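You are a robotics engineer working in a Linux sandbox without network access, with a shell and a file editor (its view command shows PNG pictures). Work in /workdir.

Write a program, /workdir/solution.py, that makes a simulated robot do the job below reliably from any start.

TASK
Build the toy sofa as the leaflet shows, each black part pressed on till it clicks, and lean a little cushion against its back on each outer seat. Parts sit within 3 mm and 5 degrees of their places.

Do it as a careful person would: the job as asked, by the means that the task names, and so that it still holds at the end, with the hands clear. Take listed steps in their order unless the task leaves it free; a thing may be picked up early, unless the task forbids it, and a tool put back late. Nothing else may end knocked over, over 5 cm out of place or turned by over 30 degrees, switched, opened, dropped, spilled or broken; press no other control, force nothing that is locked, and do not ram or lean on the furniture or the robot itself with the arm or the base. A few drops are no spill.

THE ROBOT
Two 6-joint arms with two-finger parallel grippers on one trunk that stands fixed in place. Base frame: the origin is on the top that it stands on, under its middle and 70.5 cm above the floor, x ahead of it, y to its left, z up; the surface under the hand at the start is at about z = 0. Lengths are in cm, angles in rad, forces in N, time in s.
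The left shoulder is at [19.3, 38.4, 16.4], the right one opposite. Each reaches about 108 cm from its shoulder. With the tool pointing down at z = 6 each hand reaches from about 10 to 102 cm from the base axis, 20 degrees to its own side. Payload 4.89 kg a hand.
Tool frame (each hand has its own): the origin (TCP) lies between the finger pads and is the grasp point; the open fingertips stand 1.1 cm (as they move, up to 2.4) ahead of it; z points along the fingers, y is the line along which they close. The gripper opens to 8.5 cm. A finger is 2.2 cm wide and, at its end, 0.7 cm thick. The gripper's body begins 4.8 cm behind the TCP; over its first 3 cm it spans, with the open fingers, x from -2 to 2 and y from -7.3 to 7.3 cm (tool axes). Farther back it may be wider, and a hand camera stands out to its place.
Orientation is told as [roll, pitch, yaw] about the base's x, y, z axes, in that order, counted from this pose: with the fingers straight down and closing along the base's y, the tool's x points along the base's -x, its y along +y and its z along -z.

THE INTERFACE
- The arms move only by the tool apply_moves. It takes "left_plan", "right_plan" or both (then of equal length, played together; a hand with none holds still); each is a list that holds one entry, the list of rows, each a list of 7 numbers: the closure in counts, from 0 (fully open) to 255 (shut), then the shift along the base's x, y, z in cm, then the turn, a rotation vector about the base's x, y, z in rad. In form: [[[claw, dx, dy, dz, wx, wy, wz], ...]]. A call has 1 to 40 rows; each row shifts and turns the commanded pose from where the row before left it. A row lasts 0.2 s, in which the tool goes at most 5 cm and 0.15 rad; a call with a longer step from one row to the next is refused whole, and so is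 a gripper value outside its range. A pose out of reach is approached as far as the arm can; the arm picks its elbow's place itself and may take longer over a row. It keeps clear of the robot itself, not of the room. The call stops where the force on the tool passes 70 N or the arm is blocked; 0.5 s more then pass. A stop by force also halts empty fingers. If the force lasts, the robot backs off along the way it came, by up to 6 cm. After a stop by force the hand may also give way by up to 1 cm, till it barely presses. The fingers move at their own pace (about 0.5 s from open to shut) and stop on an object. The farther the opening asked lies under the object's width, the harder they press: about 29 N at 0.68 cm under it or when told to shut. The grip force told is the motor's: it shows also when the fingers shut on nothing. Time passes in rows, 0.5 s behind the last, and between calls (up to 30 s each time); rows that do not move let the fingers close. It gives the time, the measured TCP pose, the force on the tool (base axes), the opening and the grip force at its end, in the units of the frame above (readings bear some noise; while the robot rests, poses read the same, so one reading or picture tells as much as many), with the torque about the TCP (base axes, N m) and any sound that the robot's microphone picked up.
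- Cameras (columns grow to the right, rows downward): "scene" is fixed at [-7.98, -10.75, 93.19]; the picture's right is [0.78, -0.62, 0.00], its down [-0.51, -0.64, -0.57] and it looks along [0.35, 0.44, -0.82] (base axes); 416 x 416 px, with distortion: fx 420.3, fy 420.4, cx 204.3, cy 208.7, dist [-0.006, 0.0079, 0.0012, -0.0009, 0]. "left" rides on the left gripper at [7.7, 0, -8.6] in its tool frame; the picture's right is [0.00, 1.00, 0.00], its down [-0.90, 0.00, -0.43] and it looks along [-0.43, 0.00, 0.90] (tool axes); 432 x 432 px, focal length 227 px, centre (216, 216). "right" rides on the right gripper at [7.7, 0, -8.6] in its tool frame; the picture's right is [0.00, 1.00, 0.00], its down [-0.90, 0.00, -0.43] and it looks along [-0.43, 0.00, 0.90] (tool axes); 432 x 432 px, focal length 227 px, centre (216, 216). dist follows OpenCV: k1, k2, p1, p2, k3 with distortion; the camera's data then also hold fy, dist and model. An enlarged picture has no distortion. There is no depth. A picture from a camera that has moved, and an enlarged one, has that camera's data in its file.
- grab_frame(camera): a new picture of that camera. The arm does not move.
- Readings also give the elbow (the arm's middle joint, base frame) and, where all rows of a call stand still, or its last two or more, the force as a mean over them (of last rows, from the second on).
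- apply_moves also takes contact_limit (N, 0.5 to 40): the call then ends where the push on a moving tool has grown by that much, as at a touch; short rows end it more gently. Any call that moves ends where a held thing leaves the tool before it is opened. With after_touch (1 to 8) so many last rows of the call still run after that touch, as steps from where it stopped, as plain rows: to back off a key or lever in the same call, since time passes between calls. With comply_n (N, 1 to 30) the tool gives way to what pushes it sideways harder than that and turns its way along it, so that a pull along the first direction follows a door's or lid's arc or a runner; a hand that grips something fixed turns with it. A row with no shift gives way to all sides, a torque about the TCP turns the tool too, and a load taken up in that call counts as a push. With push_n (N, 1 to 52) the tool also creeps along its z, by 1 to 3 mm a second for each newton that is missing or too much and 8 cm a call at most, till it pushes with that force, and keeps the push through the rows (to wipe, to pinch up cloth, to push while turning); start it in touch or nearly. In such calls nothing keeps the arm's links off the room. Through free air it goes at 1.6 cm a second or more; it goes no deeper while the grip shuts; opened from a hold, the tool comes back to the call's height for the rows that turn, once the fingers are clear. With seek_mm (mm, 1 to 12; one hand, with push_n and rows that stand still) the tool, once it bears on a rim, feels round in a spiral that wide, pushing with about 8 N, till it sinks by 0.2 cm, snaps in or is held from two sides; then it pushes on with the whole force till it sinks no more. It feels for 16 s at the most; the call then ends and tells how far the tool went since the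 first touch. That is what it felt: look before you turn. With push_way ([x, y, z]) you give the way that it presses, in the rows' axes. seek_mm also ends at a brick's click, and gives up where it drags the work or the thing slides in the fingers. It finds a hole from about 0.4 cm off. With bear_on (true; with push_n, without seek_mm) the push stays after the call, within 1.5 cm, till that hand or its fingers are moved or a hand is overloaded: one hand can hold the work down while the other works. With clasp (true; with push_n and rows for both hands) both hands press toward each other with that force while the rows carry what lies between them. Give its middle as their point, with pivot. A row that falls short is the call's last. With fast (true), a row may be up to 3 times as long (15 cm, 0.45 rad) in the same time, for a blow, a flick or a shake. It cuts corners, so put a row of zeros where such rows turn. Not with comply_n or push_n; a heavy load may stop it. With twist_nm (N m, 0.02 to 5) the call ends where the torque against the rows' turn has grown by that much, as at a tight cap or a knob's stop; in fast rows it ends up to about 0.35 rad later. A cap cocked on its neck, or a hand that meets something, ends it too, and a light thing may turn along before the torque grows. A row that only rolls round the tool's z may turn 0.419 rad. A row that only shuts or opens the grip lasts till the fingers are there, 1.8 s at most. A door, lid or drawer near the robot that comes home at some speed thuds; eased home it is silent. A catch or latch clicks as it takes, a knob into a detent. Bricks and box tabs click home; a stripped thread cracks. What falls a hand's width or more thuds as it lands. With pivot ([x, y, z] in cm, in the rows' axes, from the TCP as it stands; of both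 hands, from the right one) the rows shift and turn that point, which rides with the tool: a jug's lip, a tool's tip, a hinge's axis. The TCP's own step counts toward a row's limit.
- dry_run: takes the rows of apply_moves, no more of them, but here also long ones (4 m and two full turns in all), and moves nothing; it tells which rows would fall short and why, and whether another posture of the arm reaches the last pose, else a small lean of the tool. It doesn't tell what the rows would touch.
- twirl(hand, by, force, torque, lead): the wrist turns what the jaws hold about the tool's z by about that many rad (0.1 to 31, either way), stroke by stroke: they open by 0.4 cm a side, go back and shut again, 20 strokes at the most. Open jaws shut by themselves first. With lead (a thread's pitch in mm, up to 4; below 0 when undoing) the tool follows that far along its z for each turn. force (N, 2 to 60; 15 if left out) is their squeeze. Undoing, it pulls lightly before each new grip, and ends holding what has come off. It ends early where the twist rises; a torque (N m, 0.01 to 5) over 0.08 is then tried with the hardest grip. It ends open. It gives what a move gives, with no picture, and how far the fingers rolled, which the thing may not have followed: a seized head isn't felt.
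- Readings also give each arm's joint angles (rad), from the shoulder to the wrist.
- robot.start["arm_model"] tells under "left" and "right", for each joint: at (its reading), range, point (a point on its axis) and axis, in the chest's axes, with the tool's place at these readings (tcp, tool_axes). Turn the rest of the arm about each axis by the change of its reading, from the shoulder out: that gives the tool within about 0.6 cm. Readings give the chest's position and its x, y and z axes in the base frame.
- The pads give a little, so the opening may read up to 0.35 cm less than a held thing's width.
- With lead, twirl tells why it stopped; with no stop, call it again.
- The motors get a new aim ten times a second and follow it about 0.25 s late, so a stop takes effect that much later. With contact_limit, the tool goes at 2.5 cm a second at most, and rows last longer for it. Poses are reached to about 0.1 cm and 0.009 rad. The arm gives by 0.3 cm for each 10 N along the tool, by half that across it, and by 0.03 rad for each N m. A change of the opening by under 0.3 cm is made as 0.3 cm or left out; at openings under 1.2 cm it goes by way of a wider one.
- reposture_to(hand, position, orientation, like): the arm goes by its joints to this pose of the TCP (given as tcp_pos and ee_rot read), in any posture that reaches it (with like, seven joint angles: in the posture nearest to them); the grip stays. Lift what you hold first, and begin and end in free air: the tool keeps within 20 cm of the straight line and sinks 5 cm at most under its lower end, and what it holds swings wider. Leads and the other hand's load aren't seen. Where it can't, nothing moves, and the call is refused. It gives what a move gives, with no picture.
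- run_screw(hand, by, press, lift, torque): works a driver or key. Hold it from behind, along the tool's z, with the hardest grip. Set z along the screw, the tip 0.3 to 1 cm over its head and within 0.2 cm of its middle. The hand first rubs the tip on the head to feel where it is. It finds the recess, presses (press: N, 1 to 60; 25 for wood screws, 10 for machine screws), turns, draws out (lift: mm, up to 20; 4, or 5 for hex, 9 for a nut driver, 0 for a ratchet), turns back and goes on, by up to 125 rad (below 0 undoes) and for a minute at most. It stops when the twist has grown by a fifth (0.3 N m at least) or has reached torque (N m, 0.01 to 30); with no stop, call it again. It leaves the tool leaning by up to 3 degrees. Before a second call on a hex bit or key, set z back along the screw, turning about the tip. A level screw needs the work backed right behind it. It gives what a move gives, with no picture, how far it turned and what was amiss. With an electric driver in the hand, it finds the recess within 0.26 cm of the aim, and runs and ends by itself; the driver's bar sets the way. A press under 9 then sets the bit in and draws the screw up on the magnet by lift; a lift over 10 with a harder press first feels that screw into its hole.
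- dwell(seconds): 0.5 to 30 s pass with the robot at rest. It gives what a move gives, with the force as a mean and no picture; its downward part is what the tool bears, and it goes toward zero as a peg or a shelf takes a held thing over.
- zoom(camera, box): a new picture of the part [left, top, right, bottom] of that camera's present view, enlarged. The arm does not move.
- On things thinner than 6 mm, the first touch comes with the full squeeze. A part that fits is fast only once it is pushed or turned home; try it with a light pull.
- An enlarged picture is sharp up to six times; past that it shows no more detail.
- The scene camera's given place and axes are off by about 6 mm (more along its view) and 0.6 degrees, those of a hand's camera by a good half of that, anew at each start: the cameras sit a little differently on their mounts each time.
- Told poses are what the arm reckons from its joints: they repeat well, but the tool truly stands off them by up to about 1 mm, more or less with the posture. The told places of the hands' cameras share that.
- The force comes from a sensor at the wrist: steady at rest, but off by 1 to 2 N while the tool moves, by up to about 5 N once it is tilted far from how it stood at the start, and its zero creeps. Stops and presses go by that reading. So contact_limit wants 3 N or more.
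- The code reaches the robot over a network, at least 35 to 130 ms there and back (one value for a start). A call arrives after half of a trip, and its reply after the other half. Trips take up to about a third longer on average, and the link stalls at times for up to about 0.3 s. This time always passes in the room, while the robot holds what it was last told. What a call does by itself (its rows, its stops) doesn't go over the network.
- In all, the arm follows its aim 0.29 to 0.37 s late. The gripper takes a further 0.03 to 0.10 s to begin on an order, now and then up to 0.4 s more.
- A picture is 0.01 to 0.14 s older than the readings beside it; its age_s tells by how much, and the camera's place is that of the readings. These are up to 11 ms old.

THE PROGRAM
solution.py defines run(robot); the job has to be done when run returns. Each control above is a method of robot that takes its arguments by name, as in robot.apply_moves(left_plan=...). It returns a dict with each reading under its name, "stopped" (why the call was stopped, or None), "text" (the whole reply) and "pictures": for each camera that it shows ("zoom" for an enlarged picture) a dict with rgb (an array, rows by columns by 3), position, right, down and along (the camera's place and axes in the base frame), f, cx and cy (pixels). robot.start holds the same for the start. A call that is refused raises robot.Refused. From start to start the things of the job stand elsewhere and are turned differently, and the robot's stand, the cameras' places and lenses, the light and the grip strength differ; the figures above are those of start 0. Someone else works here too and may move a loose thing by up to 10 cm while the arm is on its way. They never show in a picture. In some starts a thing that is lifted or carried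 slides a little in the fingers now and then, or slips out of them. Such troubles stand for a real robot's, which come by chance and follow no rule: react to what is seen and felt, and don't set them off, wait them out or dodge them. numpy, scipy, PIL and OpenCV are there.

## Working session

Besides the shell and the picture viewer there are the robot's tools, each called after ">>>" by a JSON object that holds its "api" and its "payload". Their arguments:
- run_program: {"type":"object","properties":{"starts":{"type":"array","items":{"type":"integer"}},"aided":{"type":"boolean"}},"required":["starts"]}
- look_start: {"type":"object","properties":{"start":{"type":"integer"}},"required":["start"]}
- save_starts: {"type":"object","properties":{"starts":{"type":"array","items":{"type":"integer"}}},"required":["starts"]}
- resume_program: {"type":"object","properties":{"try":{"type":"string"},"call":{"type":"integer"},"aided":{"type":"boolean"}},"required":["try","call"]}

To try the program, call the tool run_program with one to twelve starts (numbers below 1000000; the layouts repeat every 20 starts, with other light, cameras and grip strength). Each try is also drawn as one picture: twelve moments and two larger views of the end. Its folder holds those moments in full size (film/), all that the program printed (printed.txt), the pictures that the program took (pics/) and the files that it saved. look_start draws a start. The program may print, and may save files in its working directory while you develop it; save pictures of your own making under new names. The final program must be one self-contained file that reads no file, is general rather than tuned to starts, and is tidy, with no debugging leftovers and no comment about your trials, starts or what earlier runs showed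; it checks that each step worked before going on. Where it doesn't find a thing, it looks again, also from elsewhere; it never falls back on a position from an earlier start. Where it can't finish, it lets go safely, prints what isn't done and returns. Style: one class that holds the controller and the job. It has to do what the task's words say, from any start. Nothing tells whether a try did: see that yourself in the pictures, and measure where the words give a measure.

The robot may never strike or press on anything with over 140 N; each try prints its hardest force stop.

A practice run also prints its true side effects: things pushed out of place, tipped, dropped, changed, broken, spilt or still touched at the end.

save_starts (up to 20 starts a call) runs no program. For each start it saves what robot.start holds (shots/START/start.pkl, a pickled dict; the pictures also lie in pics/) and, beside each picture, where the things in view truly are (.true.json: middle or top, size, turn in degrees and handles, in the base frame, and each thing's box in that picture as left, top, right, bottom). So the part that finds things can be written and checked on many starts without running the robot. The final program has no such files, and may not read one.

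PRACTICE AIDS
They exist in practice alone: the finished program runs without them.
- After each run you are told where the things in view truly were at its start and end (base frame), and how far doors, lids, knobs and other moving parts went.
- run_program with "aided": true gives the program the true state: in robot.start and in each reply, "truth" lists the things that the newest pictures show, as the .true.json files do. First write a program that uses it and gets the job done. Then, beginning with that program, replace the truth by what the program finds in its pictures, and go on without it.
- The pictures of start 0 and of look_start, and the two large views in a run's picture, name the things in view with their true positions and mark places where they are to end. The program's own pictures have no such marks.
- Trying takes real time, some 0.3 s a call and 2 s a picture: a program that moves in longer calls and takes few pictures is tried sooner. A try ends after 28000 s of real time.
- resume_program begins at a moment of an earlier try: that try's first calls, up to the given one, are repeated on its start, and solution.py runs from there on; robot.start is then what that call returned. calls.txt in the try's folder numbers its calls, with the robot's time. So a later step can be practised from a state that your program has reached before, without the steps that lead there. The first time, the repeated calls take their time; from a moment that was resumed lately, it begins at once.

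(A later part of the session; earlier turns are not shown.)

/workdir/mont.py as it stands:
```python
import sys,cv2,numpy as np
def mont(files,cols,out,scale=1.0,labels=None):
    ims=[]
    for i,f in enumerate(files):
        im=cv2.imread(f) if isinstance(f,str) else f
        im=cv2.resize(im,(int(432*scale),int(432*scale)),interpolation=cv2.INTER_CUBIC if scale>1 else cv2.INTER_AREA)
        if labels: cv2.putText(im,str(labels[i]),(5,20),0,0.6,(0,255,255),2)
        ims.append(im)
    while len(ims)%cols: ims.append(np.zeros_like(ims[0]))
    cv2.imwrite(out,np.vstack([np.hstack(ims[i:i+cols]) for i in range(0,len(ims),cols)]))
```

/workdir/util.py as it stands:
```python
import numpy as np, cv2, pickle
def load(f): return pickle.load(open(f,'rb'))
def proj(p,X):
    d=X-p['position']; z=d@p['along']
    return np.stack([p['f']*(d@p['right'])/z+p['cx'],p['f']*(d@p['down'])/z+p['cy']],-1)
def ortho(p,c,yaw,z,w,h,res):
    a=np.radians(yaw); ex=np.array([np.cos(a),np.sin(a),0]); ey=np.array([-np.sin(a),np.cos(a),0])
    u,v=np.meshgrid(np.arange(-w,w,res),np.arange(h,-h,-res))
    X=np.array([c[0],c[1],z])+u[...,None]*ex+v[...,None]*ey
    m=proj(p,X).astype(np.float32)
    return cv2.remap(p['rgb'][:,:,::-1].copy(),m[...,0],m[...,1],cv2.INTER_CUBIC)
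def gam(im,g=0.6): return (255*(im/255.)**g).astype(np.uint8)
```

```bash
cd /workdir; cat /tmp/bash_jobs.1000/6faf45a4f7dd/rc 2>/dev/null; cat v/o1.txt v/o2.txt; ps aux | grep t8 | head; cat t8.py; cat dev.py
```

```text
0 80s lse:L0/0(1.5) rse:R0/0(0.8) mse:L0/0(0.8) lar:L0/0(0.8)L30/60(3.4) rar:R15/15(1.0)L0/0(0.5)L0/0(0.5)L0/0(0.5) bba:L0/0(0.8) hhe:L0/0(1.2) lcu:L15/2(2.6) rcu:L0/0(0.2)L15/2(1.1)
1 58s lse:L0/0(0.8) rse:L0/0(0.7) mse:L0/0(0.5) lar:R0/0(0.2)R15/15(1.2)L0/0(0.2)L0/0(0.2) rar:R0/0(0.2) bba:R0/0(0.4) hhe:R0/0(0.6) lcu:L15/2(1.2) rcu:L0/0(0.2)R15/2(2.2)
2 59s lse:L0/0(0.8) rse:L0/0(0.7) mse:L0/0(0.5) lar:R0/0(1.7)R15/15(1.1)L0/0(0.2)L0/0(0.2) rar:L60/30(2.7) bba:R0/0(0.4) hhe:R0/0(0.5) lcu:L15/2(1.2) rcu:L0/0(0.2)R15/2(2.2)
3 58s lse:L0/0(0.8) rse:L0/0(0.8) mse:L15/15(1.7) lar:L30/60(3.2)R0/0(0.3) rar:L15/15(0.9)L0/0(0.2)L0/0(0.2)L0/0(0.2) bba:R0/0(0.3) hhe:R15/15(0.9) lcu:L30/13(2.1) rcu:L0/0(0.2)R15/2(0.9)
4 22s lse:L0/0(0.8) rse:L0/0(0.7) mse:L0/0(0.5) lar:R0/0(0.2)R0/0(0.7)R60/30(3.1) rar:R0/0(0.2) bba:R0/0(0.4) hhe:R0/0(0.5) lcu:L30/13(2.1) rcu:L30/13(2.2)
5 47s lse:L0/0(0.8) rse:L0/0(0.9) mse:L0/0(0.5) lar:R0/0(1.7)R0/0(0.2)R0/0(0.2)R0/0(0.2) rar:R60/30(2.7)R0/0(0.2) bba:R0/0(0.5) hhe:L0/0(1.0) lcu:R15/2(1.2) rcu:L0/0(0.2)R15/2(2.2)
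6 26s lse:L0/0(0.8) rse:L0/0(0.8) mse:L0/0(0.5) lar:R15/15(0.6) rar:R0/0(1.0)L0/0(0.6)R60/30(3.4) bba:R0/0(0.4) hhe:R0/0(0.5) lcu:L30/13(2.1) rcu:L0/0(0.2)L30/13(2.1)
7 13s lse:L0/0(1.5) rse:R0/0(1.1) mse:R0/0(1.0) lar:L0/0(0.5) rar:L15/15(1.5)L45/45(3.3) bba:L0/0(0.8) hhe:L15/15(1.0) lcu:L15/2(2.4) rcu:L30/13(2.9)
8 128s lse:L0/0(0.8) rse:L0/0(0.7) mse:L0/0(0.5) lar:R0/0(1.5)R0/0(0.3)L0/0(0.7)R60/30(2.7) rar:L0/0(1.1)L0/0(0.7)L0/0(0.2)L0/0(0.2) bba:R0/0(0.4) hhe:R0/0(0.5) lcu:L30/13(2.2) rcu:L0/0(0.2)R15/2(0.9)
9 35s lse:L0/0(1.7) rse:L0/0(0.7) mse:L0/0(0.4) lar:R15/15(1.6)R15/15(0.9)R60/30(2.9) rar:R15/15(0.7)R30/60(2.9) bba:R0/0(0.4) hhe:L15/15(1.2) lcu:R15/2(2.2) rcu:L30/13(2.2)
10 18s lse:L0/0(0.9) rse:L0/0(0.7) mse:L0/0(0.5) lar:R0/0(0.7)R45/45(3.0) rar:L30/30(1.3) bba:R0/0(0.4) hhe:R0/0(1.1) lcu:R15/2(2.2) rcu:L30/13(2.2)
11 33s lse:L0/0(0.7) rse:L0/0(0.7) mse:L0/0(0.4) lar:R15/15(0.9)R0/0(0.8)R0/0(0.5)R60/30(2.9) rar:L45/45(3.0) bba:R0/0(0.5) hhe:R0/0(0.6) lcu:L30/13(2.1) rcu:L30/13(2.1)
12 14s lse:L0/0(0.9) rse:R0/0(0.7) mse:L0/0(0.7) lar:L15/15(1.8)L30/60(5.4)R15/15(0.5) rar:L45/45(3.4) bba:L0/0(0.9) hhe:L0/0(1.1) lcu:L30/13(2.1) rcu:L0/0(0.2)R15/2(2.2)
13 103s lse:L0/0(0.8) rse:L0/0(0.7) mse:R0/0(0.4) lar:R15/15(0.7)R0/0(0.7)L0/0(0.2)L0/0(0.2) rar:R0/0(0.2)R0/0(0.5)L0/0(0.2)L0/0(0.2) bba:R0/0(0.4) hhe:R0/0(0.5) lcu:R15/2(1.2) rcu:L30/13(1.4)
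14 56s lse:L0/0(1.4) rse:R0/0(1.1) mse:L0/0(0.9) lar:L0/0(0.6) rar:L15/15(1.5)R0/0(0.2)R15/15(0.6)L0/0(0.5) bba:L0/0(0.7) hhe:L0/0(0.9) lcu:L15/2(2.5) rcu:L0/0(0.2)L15/2(1.3)
15 45s lse:L0/0(0.7) rse:L0/0(0.7) mse:L15/15(1.1) lar:R15/15(0.5) rar:R15/15(0.7)R0/0(0.2)R0/0(0.2)R0/0(0.2) bba:R0/0(0.4) hhe:R15/15(0.9) lcu:L30/13(2.1) rcu:L15/2(1.3)
16 56s lse:L0/0(0.8) rse:L0/0(0.7) mse:L0/0(0.5) lar:R0/0(0.5)R60/30(2.9) rar:R15/15(1.8)R0/0(0.6)R0/0(0.5)L0/0(0.2) bba:L0/0(0.7) hhe:R0/0(0.5) lcu:L30/13(2.2) rcu:L15/2(1.2)
agent     2744  0.0  0.0   4320  2624 ?        S    20:16   0:00 grep t8
exec(open('dev.py').read())
for n in map(int,sys.argv[1:]):
    b=offline(n); out=[]; t0=time.time()
    for name,kind,seats in STEPS:
        part=b.candidates(kind)[0]; s=name[0]+kind.name[:2]+':'
        for leg in range(4):
            targets=[b.frame.pose@x for x in seats]; p=next(b.plans(part,targets),None)
            if p is None: s+='NONE'; seat=seats[0]; break
            s+='%s%.0f/%.0f(%.1f)'%(p.hand[0].upper(),np.degrees(tilt_of(part.pose@p.grasp)),np.degrees(tilt_of(p.target@p.grasp)),p.cost)
            k=[i for i,t in enumerate(targets) if t is p.target]
            if k: seat=seats[k[0]]; break
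            part.pose=p.target
        b.loose=[t for t in b.loose if t is not part]; b.frame.riders.append((part,seat)); out.append(s)
    print(n,'%.0fs'%(time.time()-t0),*out,flush=True)
import pickle,time,sys,glob
for f in sorted(glob.glob('src/*.py')):
    if 'e_job' in f: continue
    exec(compile(open(f).read()+(open('src/e_job.py').read() if 'd_motion' in f else ''),f,'exec'))
np.set_printoptions(precision=2,suppress=True,linewidth=170)
from mont import mont
from util import gam
KIND={'seat':SEAT,'arm':ARM,'back':BACK,'roll':ROLL,'cushion':CUSHION,'frame':FRAME,'seats':LONG_TRAY,'arms':WIDE_TRAY}
def true_thing(t):
    k=KIND.get(t['name'].split()[-1])
    if k is None or 'centre' not in t: return None
    c=np.array(t['centre'],float); y=np.radians(t['yaw'])
    if k is FRAME: P=flat_pose(c[0],c[1],1.6,y)
    elif k is LONG_TRAY: P=flat_pose(c[0],c[1],1.4,y+np.pi/2)
    elif k is WIDE_TRAY: P=flat_pose(c[0],c[1],1.2,y)
    elif k is BACK: P=flat_pose(c[0],c[1],c[2]-.4,y)
    elif k is ARM and t['tilt']>45: P=flat_pose(*c,y)@pose((0,0,0),spin([0,np.pi/2,0]))
    else: P=flat_pose(*c,y)
    return make_thing(k,P)
def load(n,mounts=None):
    d=pickle.load(open(f'data/{n}.pkl','rb')); V=[]
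    for s in d['shots']:
        v=make_view(s['data'],s['hand'],s['tool'],s['width'],np.zeros(6) if mounts is None else mounts[s['hand']],s['spheres']); v.tag=s['tag']; v.rgb=s['data']['rgb']; V.append(v)
    return V,[x for x in map(true_thing,d['truth']) if x is not None]
def draw(v,things,scale=1,others=()):
    im=gam(v.rgb[:,:,::-1].copy(),.65); im[np.isnan(v.image[...,0])]//=2
    im=cv2.resize(im,None,fx=scale,fy=scale,interpolation=cv2.INTER_CUBIC)
    for t in things:
        for _,P,_ in visible_edges(t,t.pose,v.pose[:3,3],others,True):
            for u in project(v,P):
                if np.abs(u).max()<2000: cv2.circle(im,tuple(np.round((u+.5)*scale-.5).astype(int).tolist()),1 if scale>1 or v.f>300 else 0,(0,0,255),-1)
    return im
def yaw_err(a,b):
    R=a[:3,:3].T@b[:3,:3]; return min(apart(pose((0,0,0),R@Q),np.eye(4))[1] for Q in QUARTER_TURNS)
class Stub:
    Refused=ValueError
    def __init__(s): s.start={}
def offline(n):
    b=SofaBuilder(Stub()); d=pickle.load(open(f'data/{n}.pkl','rb')); T=[x for x in map(true_thing,d['truth']) if x is not None]
    for h,y in (('left',35),('right',-35)):
        q=joints_for(h,facing_down((31,y,45))); b.now[h+'_joint angles']=np.insert(q,2,0); b.now[h+'_tcp_pos']=[31,y,45]; b.now[h+'_ee_rot']=[0,0,0]; b.now[h+'_grip_width']=8.5
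    b.frame=[t for t in T if t.kind is FRAME][0]; b.trays=[t for t in T if t.kind.rim]; b.loose=[t for t in T if t.kind.finish is not WOOD]
    b.left_end=max(42,max(carry(t.pose,CORNERS*t.kind.half)[:,1].max() for t in b.trays)); b.mark_zone(); return b
def load_pics(run):
    V=[]
    for c,data,h,tool,w,m,sp in pickle.load(open(f'runs/{run}/pics.pkl','rb')):
        v=make_view(data,h,tool,w,m,sp); v.rgb=data['rgb']; v.call=c; v.width=w; V.append(v)
    return V
```

```bash
cd /workdir; cat src/a_geom.py src/b_things.py
```

```text
"""Builds the toy sofa with two arms and their hand cameras. Lengths are in cm, angles in rad."""
import functools
import itertools
from types import SimpleNamespace as Record

import cv2
import numpy as np
from scipy.spatial.transform import Rotation

# ---------------------------------------------------------------- poses

HANDS = ("right", "left")
UP = np.array([0.0, 0.0, 1.0])
FINGERS_DOWN = np.diag([-1.0, 1.0, -1.0])
MIRROR = np.diag([1.0, -1.0, 1.0, 1.0])


def pose(position=(0, 0, 0), rotation=None):
    matrix = np.eye(4)
    matrix[:3, 3] = position
    if rotation is not None:
        matrix[:3, :3] = rotation
    return matrix


def spin(vector):
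    return cv2.Rodrigues(np.asarray(vector, float))[0]


def spin_of(rotation):
    return Rotation.from_matrix(rotation).as_rotvec()


def flat_pose(x, y, z, yaw):
    return pose((x, y, z), spin(UP * yaw))


def facing_down(position, yaw=0.0, pitch=0.0):
    """A tool pose with the fingers down."""
    return pose(position, spin(UP * yaw) @ spin((0, pitch, 0)) @ FINGERS_DOWN)


def yaw_of(matrix):
    return np.arctan2(matrix[1, 0], matrix[0, 0])


def inverse(matrix):
    return pose(-matrix[:3, :3].T @ matrix[:3, 3], matrix[:3, :3].T)


def carry(matrix, points):
    return np.asarray(points, float) @ matrix[:3, :3].T + matrix[:3, 3]


def shifted(matrix, shift):
    return pose(matrix[:3, 3] + shift, matrix[:3, :3])


def backed(tool, by):
    """A tool pose drawn back along its fingers."""
    return shifted(tool, -by * tool[:3, 2])


def unit(vector):
    return vector / (np.linalg.norm(vector, axis=-1, keepdims=True) + 1e-12)


def apart(a, b):
    """Distance and angle between two poses."""
    cosine = (np.trace(a[:3, :3].T @ b[:3, :3]) - 1) / 2
    return np.linalg.norm(a[:3, 3] - b[:3, 3]), np.arccos(np.clip(cosine, -1, 1))


def line(a, b, step=4.5, turn=0.13):
    """The poses on the straight way from a to b, without a."""
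    shift, twist = b[:3, 3] - a[:3, 3], spin_of(b[:3, :3] @ a[:3, :3].T)
    count = int(max(1, np.ceil(np.linalg.norm(shift) / step), np.ceil(np.linalg.norm(twist) / turn)))
    return [pose(a[:3, 3] + shift * k / count, spin(twist * k / count) @ a[:3, :3]) for k in range(1, count + 1)]


def box_distance(points, boxes):
    """Signed distance of points from the nearest of the boxes, (pose, half sizes) each."""
    nearest = np.full(points.shape[:-1], np.inf)
    for place, half in boxes:
        x, y, z = np.moveaxis(np.abs((points - place[:3, 3]) @ place[:3, :3]) - half, -1, 0)
        outside = np.sqrt(np.maximum(x, 0) ** 2 + np.maximum(y, 0) ** 2 + np.maximum(z, 0) ** 2)
        nearest = np.minimum(nearest, outside + np.minimum(np.maximum(np.maximum(x, y), z), 0))
    return nearest


def tilt_of(tools):
    """The angle between the fingers and straight down."""
    return np.arccos(np.clip(-tools[..., 2, 2], -1, 1))


CORNERS = np.array(list(itertools.product((-1.0, 1.0), repeat=3)))

# ---------------------------------------------------------------- the robot's body

# The right arm's measures; the left arm is its mirror image.
SHOULDER = np.array([6.0, -42.0, 16.4])
UPPER_ARM, FOREARM, SIDE_STEP, WRIST_STEP, TOOL_LENGTH = 42.5, 39.2, 13.4, 10.0, 24.2
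JOINT_LOW = np.array([-2.9, -1.55, 0.25, -1.05, 0.35, -2.98])
JOINT_HIGH = np.array([2.9, 1.85, 2.82, 4.6, 2.79, 2.98])
CAMERA_PLACE = np.array([7.7, 0.0, -8.6])
CAMERA_ALONG = np.array([-0.4305, 0.0, 0.9026])
FULL_OPENING = 8.5
MAST = np.array([[0, 0, 3, 5.2], [0, 0, 9, 4.5], [6, 0, 13.5, 3.6], [0, 0, 14, 4], [-6, 0, 13.5, 3.6]]
                + [[-0.33 * k, 0, 15 + k, 3.2] for k in range(4, 70, 4)])


def other_hand(hand):
    return HANDS[hand == "right"]


def shoulder_of(hand):
    return SHOULDER * [1, 1 if hand == "right" else -1, 1]


def joints_for(hand, tool):
    """Joint angles for a tool pose with the elbow up, or None if it is out of reach."""
    if hand == "left":
        tool = MIRROR @ tool @ MIRROR
    (xx, _, zx, px), (xy, _, zy, py), (xz, _, zz, pz) = tool[:3].tolist()
    dx, dy, dz = (px - TOOL_LENGTH * zx - SHOULDER[0], py - TOOL_LENGTH * zy - SHOULDER[1],
                  pz - TOOL_LENGTH * zz - SHOULDER[2])
    radius = np.hypot(dx, dy)
    if radius < SIDE_STEP + 2.5:
        return None
    pan = np.arctan2(dy, dx) - np.arcsin(SIDE_STEP / radius)
    c, s = np.cos(pan), np.sin(pan)
    z_out, z_side, x_out, x_side = zx * c + zy * s, zy * c - zx * s, xx * c + xy * s, xy * c - xx * s
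    pitch = np.arctan2(-z_out, -zz)
    cp, sp = np.cos(pitch), np.sin(pitch)
    out, high = dx * c + dy * s - WRIST_STEP * cp, dz + WRIST_STEP * sp
    cosine = (out ** 2 + high ** 2 - UPPER_ARM ** 2 - FOREARM ** 2) / (2 * UPPER_ARM * FOREARM)
    if abs(cosine) > 1:
        return None
    elbow = np.arccos(cosine)
    lift = np.arctan2(out, high) - np.arctan2(FOREARM * np.sin(elbow), UPPER_ARM + FOREARM * cosine)
    side = np.arccos(np.clip(z_side, -1, 1))
    roll = np.arctan2(x_side * np.sin(side) + z_side * (x_out * sp + xz * cp), xz * sp - x_out * cp)
    angles = np.array([pan, lift, elbow, lift + elbow - pitch, side, roll])
    return angles if np.all(angles > JOINT_LOW) and np.all(angles < JOINT_HIGH) else None


def arm_shape(hand, angles):
    """Tool poses (N, 4, 4) and the arm's covering spheres (N, M, 4) for rows of joint angles."""
    pan, lift, elbow, wrist, side, roll = np.atleast_2d(angles).T[:, :, None]
    out = np.hstack([np.cos(pan), np.sin(pan), 0 * pan])
    left = np.hstack([-np.sin(pan), np.cos(pan), 0 * pan])
    pitch = lift + elbow - wrist
    link = np.cos(pitch) * out - np.sin(pitch) * UP
    z = np.cos(side) * left - np.sin(side) * (np.sin(pitch) * out + np.cos(pitch) * UP)
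    x = -np.cos(roll) * link - np.sin(roll) * np.cross(z, link)
    top = SHOULDER + 0 * out
    bend = top + UPPER_ARM * (np.sin(lift) * out + np.cos(lift) * UP)
    end = bend + FOREARM * (np.sin(lift + elbow) * out + np.cos(lift + elbow) * UP)
    centre = end + SIDE_STEP * left + WRIST_STEP * link
    tools = np.tile(np.eye(4), (len(out), 1, 1))
    tools[:, :3] = np.stack([x, np.cross(z, x), z, centre + TOOL_LENGTH * z], -1)
    balls = [(top - 13 * UP, 7.6), (top - 6 * UP, 6.2), (top + UP, 6.3), (top + 7 * left, 6.1), (top + 15 * left, 6.6)]
    balls += [(top + 13.8 * left + (bend - top) * k / 7, 6.2 if k in (1, 7) else 5.2) for k in range(1, 8)]
    balls += [(bend + 7 * left, 6.0), (bend + left, 6.0)]
    balls += [(bend + 0.7 * left + (end - bend) * k / 7, 4.6) for k in range(1, 7)]
    balls += [(end + k * left, 4.5) for k in (-1, 6.5, SIDE_STEP)]
    balls += [(centre - k * link, 4.5) for k in (11.5, 5)] + [(centre + k * z, 4.5) for k in (-1.5, 4, 9)]
    spheres = np.stack([np.hstack([place, np.full((len(out), 1), radius)]) for place, radius in balls], 1)
    if hand == "left":
        return MIRROR @ tools @ MIRROR, spheres * [1, -1, 1, 1]
    return tools, spheres


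TRUNK_SPHERES, WRIST_SPHERES = 12, 20   # the spheres up to the elbow, and from the wrist on


def tip_reach(opening):
    """How far the fingertips stand ahead of the TCP."""
    return 1.1 + 5.715 * (np.sqrt(1 - (opening / 11.43 - 0.11) ** 2) - 0.774)


def hand_spheres(opening):
    """Covering spheres of the gripper and its camera in the tool's frame."""
    y, tip = opening / 2, tip_reach(opening)
    pads = [[x, s * (y + 0.38), tip - z, 0.38] for s in (-1, 1) for z in (0.38, 1.4, 2.6) for x in (-0.72, 0, 0.72)]
    links = [row for s in (-1, 1) for row in
             ([0, s * (y + 0.9), tip - 4.4, 1.4], [0, s * (y + 1.1), -5.6, 2.0], [0, s * 3.6, -8.0, 2.3])]
    body = [[0, 0, -8.8, 4.0], [0, 0, -12, 4.2], [7.9, 0, -9.8, 2.9], [5, 0, -11.5, 2.2]]
    return np.array(pads + links + body)


def box_spheres(half, radius=0.9):
    """Spheres that fill a box."""
    axes = [np.linspace(radius - h, h - radius, max(2, int(2 * h / 1.3))) for h in half]
    return np.array([[x, y, z, radius] for x in axes[0] for y in axes[1] for z in axes[2]])


def moved_spheres(tools, spheres):
    tools = np.reshape(tools, (-1, 4, 4))
    centres = spheres[:, :3] @ tools[:, :3, :3].transpose(0, 2, 1) + tools[:, None, :3, 3]
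    return np.concatenate([centres, np.broadcast_to(spheres[:, 3:], centres.shape[:2] + (1,))], -1)


def box_gap(spheres, boxes):
    """Least gap between spheres and the table or the boxes, for each pose of a path."""
    return (np.minimum(box_distance(spheres[..., :3], boxes), spheres[..., 2]) - spheres[..., 3]).min(-1)


def sphere_gap(a, b):
    """Least gap between two sets of spheres, for each pose of a path."""
    a, b = a[..., :, None, :], b[..., None, :, :]
    return (np.linalg.norm(a[..., :3] - b[..., :3], axis=-1) - a[..., 3] - b[..., 3]).min((-1, -2))

# ---------------------------------------------------------------- the things of the job


def ring(centre, radius, count=10):
    """Points and tangents of a level circle."""
    angles = np.arange(count) * 2 * np.pi / count
    spokes = np.c_[np.cos(angles), np.sin(angles), 0 * angles]
    return centre + radius * spokes, np.cross(UP, spokes)


def square(centre, half, reach, count=4):
    """Points and tangents along the sides of a level square."""
    spokes = np.repeat(ring(0, 1, 4)[0], count, 0)
    ways = np.cross(UP, spokes)
    return centre + half * spokes + ways * np.tile(np.linspace(-reach, reach, count), 4)[:, None], ways


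def joined(lines):
    return [np.vstack(column) for column in zip(*lines)]


def make_kind(name, half, radius, finish, **more):
    """A box with rounded edges; its outline is traced from seeds on the edges and corners of its core."""
    half = np.array(half, float)
    core, spacing = half - radius, max(0.3, half.max() / 20)
    seeds, ways, signs = [], [], []
    for axis, corner in itertools.product(range(3), CORNERS):
        count = int(round(2 * core[axis] / spacing))
        for share in (np.arange(count) + 0.5) / max(count, 1) * 2 - 1:
            way = np.eye(3)[axis]
            seeds.append(core * (corner * (1 - way) + share * way))
            ways.append(way * corner)
            signs.append(corner * (1 - way))
    count = int(2 * np.pi * radius / spacing) if radius > 0.4 else 0
    for k, corner in itertools.product(range(count), CORNERS):
        height = (2 * k + 1) / count - 1
        seeds.append(core * corner)
        ways.append(np.r_[np.sqrt(1 - height ** 2) * np.array([np.cos(2.4 * k), np.sin(2.4 * k)]), height])
        signs.append(corner)
    plain = dict(solids=[((0, 0, 0), half)], rim=False, skin=None, lines=None, seams=None, holes=[], press_at=[0])
    return Record(name=name, half=half, radius=radius, finish=finish, seeds=np.array(seeds), ways=np.array(ways),
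                  signs=np.array(signs), **{**plain, **more})


def pillow(half):
    """Points on a cushion that is thickest in its middle and thins out to its seams."""
    u, v, side = np.array(list(itertools.product(*[np.sin(np.linspace(-1, 1, 11) * np.pi / 2)] * 2, (-1, 1)))).T
    return np.c_[u, side * ((1 - np.abs(u) ** 3) * (1 - np.abs(v) ** 3)) ** 0.68, v] * half


def make_tray(name, length, width, height):
    """A tray; its origin lies in the middle of its rim's level."""
    walls = [((s * (length / 2 - 0.25), 0, 0.2 - height / 2), (0.25, width / 2, height / 2)) for s in (-1, 1)]
    walls += [((0, s * (width / 2 - 0.25), 0.2 - height / 2), (length / 2, 0.25, height / 2)) for s in (-1, 1)]
    floor = ((0, 0, 0.2 - height + TRAY_FLOOR / 2), (length / 2, width / 2, TRAY_FLOOR / 2))
    return make_kind(name, (length / 2, width / 2, 0.2), 0.2, WOOD, solids=walls + [floor], level=height - 0.2,
                     rim=True)


# How a surface differs from what lies round it: both rows of `cues` weigh the step in log colour across its
# outline, and so does `edge`. Glossy faces mirror the table, and so fade, once seen flatter than `grazing`.
BLACK = Record(cues=np.array([[2.3, 0, -1.4], [3.0, 0, -3.0]]), edge=np.array([1.0, 0.2, -0.6]), grazing=0.33,
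               least=0.65)
CREAM = Record(cues=np.array([[0, 0, -2.0], [4.0, 0, -4.0]]), edge=np.array([0.4, 0, -1.0]), grazing=0.0,
               least=0.3)
WOOD = Record(cues=np.array([[-3.5, -1.5, 0], [-3.5, -1.5, 0]]), edge=None, grazing=0.0)

TRAY_FLOOR = 0.5
PLATE_TOP = 0.8     # above the frame's origin; the frame's +y points to the sofa's rear
SEAT_PEGS = [(x, -0.6) for x in (-5.8, 0, 5.8)]
ROUND_PEGS = [(s * x, y) for s in (-1, 1) for x, y in ((9.95, -2.9), (9.95, 0.7), (6.0, 3.5))]

FRAME = make_kind(
    "frame", (11.1, 4.7, PLATE_TOP), 0.3, WOOD, level=1.6,
    solids=[((0, 0, -0.4), (11.1, 4.7, 1.2))] + [((*at, 1.3), (0.6, 0.6, 0.5)) for at in SEAT_PEGS]
    + [((*at, 1.35), (0.38, 0.38, 0.55)) for at in ROUND_PEGS],
    lines=joined([square((*at, 1.78), 0.454, 0.33) for at in SEAT_PEGS]
                 + [ring((*at, 1.88), 0.25) for at in ROUND_PEGS]))
SEAT = make_kind("seat", (2.8, 2.8, 1.0), 0.5, BLACK, seams=square((0, 0, 1.0), 2.2, 1.8, 6), holes=[(0, 0, 0.6)])
ARM = make_kind("arm", (1.1, 3.3, 2.3), 0.5, BLACK, holes=[(0, -1.8, 0.4), (0, 1.8, 0.4)],
                seams=(np.linspace((0, -2.5, 2.32), (0, 2.5, 2.32), 14), np.tile((0.0, 1, 0), (14, 1))))
BACK = make_kind("back", (11.1, 1.1, 3.3), 0.5, BLACK, holes=[(-6, 0, 0.4), (6, 0, 0.4)], press_at=[3.4, -3.4, 6, -6],
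                 solids=[((0, 0, 0), (11.1, 1.1, 3.3)), ((0, 0, 3.7), (1.7, 0.38, 0.4))])
ROLL = make_kind("head roll", (2.6, 1.1, 1.2), 0.95, BLACK, holes=[(-1.3, 0, 0.4), (1.3, 0, 0.4)])
CUSHION = make_kind("cushion", (2.3, 0.75, 2.3), 0.5, CREAM, skin=pillow((2.3, 0.75, 2.3)))
LONG_TRAY = make_tray("tray of seats", 32.0, 15.0, 1.6)
WIDE_TRAY = make_tray("tray of arms", 27.0, 18.0, 1.4)

# Each kind of part, how many there are, and which of its axes may be upright, with a penalty for the rare ones.
PARTS = {kind.name: Record(kind=kind, count=count, axes=axes) for kind, count, axes in (
    (SEAT, 3, {2: 0, 0: 0.1}), (ARM, 2, {0: 0, 2: 0, 1: 0.1}), (BACK, 1, {2: 0, 1: 0.05}), (ROLL, 1, {2: 0, 0: 0.2}),
    (CUSHION, 2, {2: 0, 1: 0.03}))}

# The 24 ways to turn a box onto its own axes.
QUARTER_TURNS = np.round(Rotation.create_group("O").as_matrix())


def make_thing(kind, place, score=1.0):
    """`riders` are the parts that sit on the thing, each with its pose on it."""
    return Record(kind=kind, pose=place, score=score, riders=[])


def members(thing):
    return [(thing.kind, np.eye(4))] + [(rider.kind, seat) for rider, seat in thing.riders]


def boxes_of(thing):
    return [(thing.pose @ seat @ pose(middle), np.array(half))
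            for kind, seat in members(thing) for middle, half in kind.solids]


def height_of(kind, rotation):
    """How far the middle of a part lies above its lowest point."""
    return np.abs(rotation[2]) @ (kind.half - kind.radius) + kind.radius


def resting(kind, axis):
    """A part on the table with the given axis upright, or a frame or tray as it stands."""
    if kind.finish is WOOD:
        return pose(UP * kind.level)
    rotation = np.roll(np.eye(3), 2 - axis, 0)
    return pose(UP * (kind.half[axis] + TRAY_FLOOR / 2), rotation)
```

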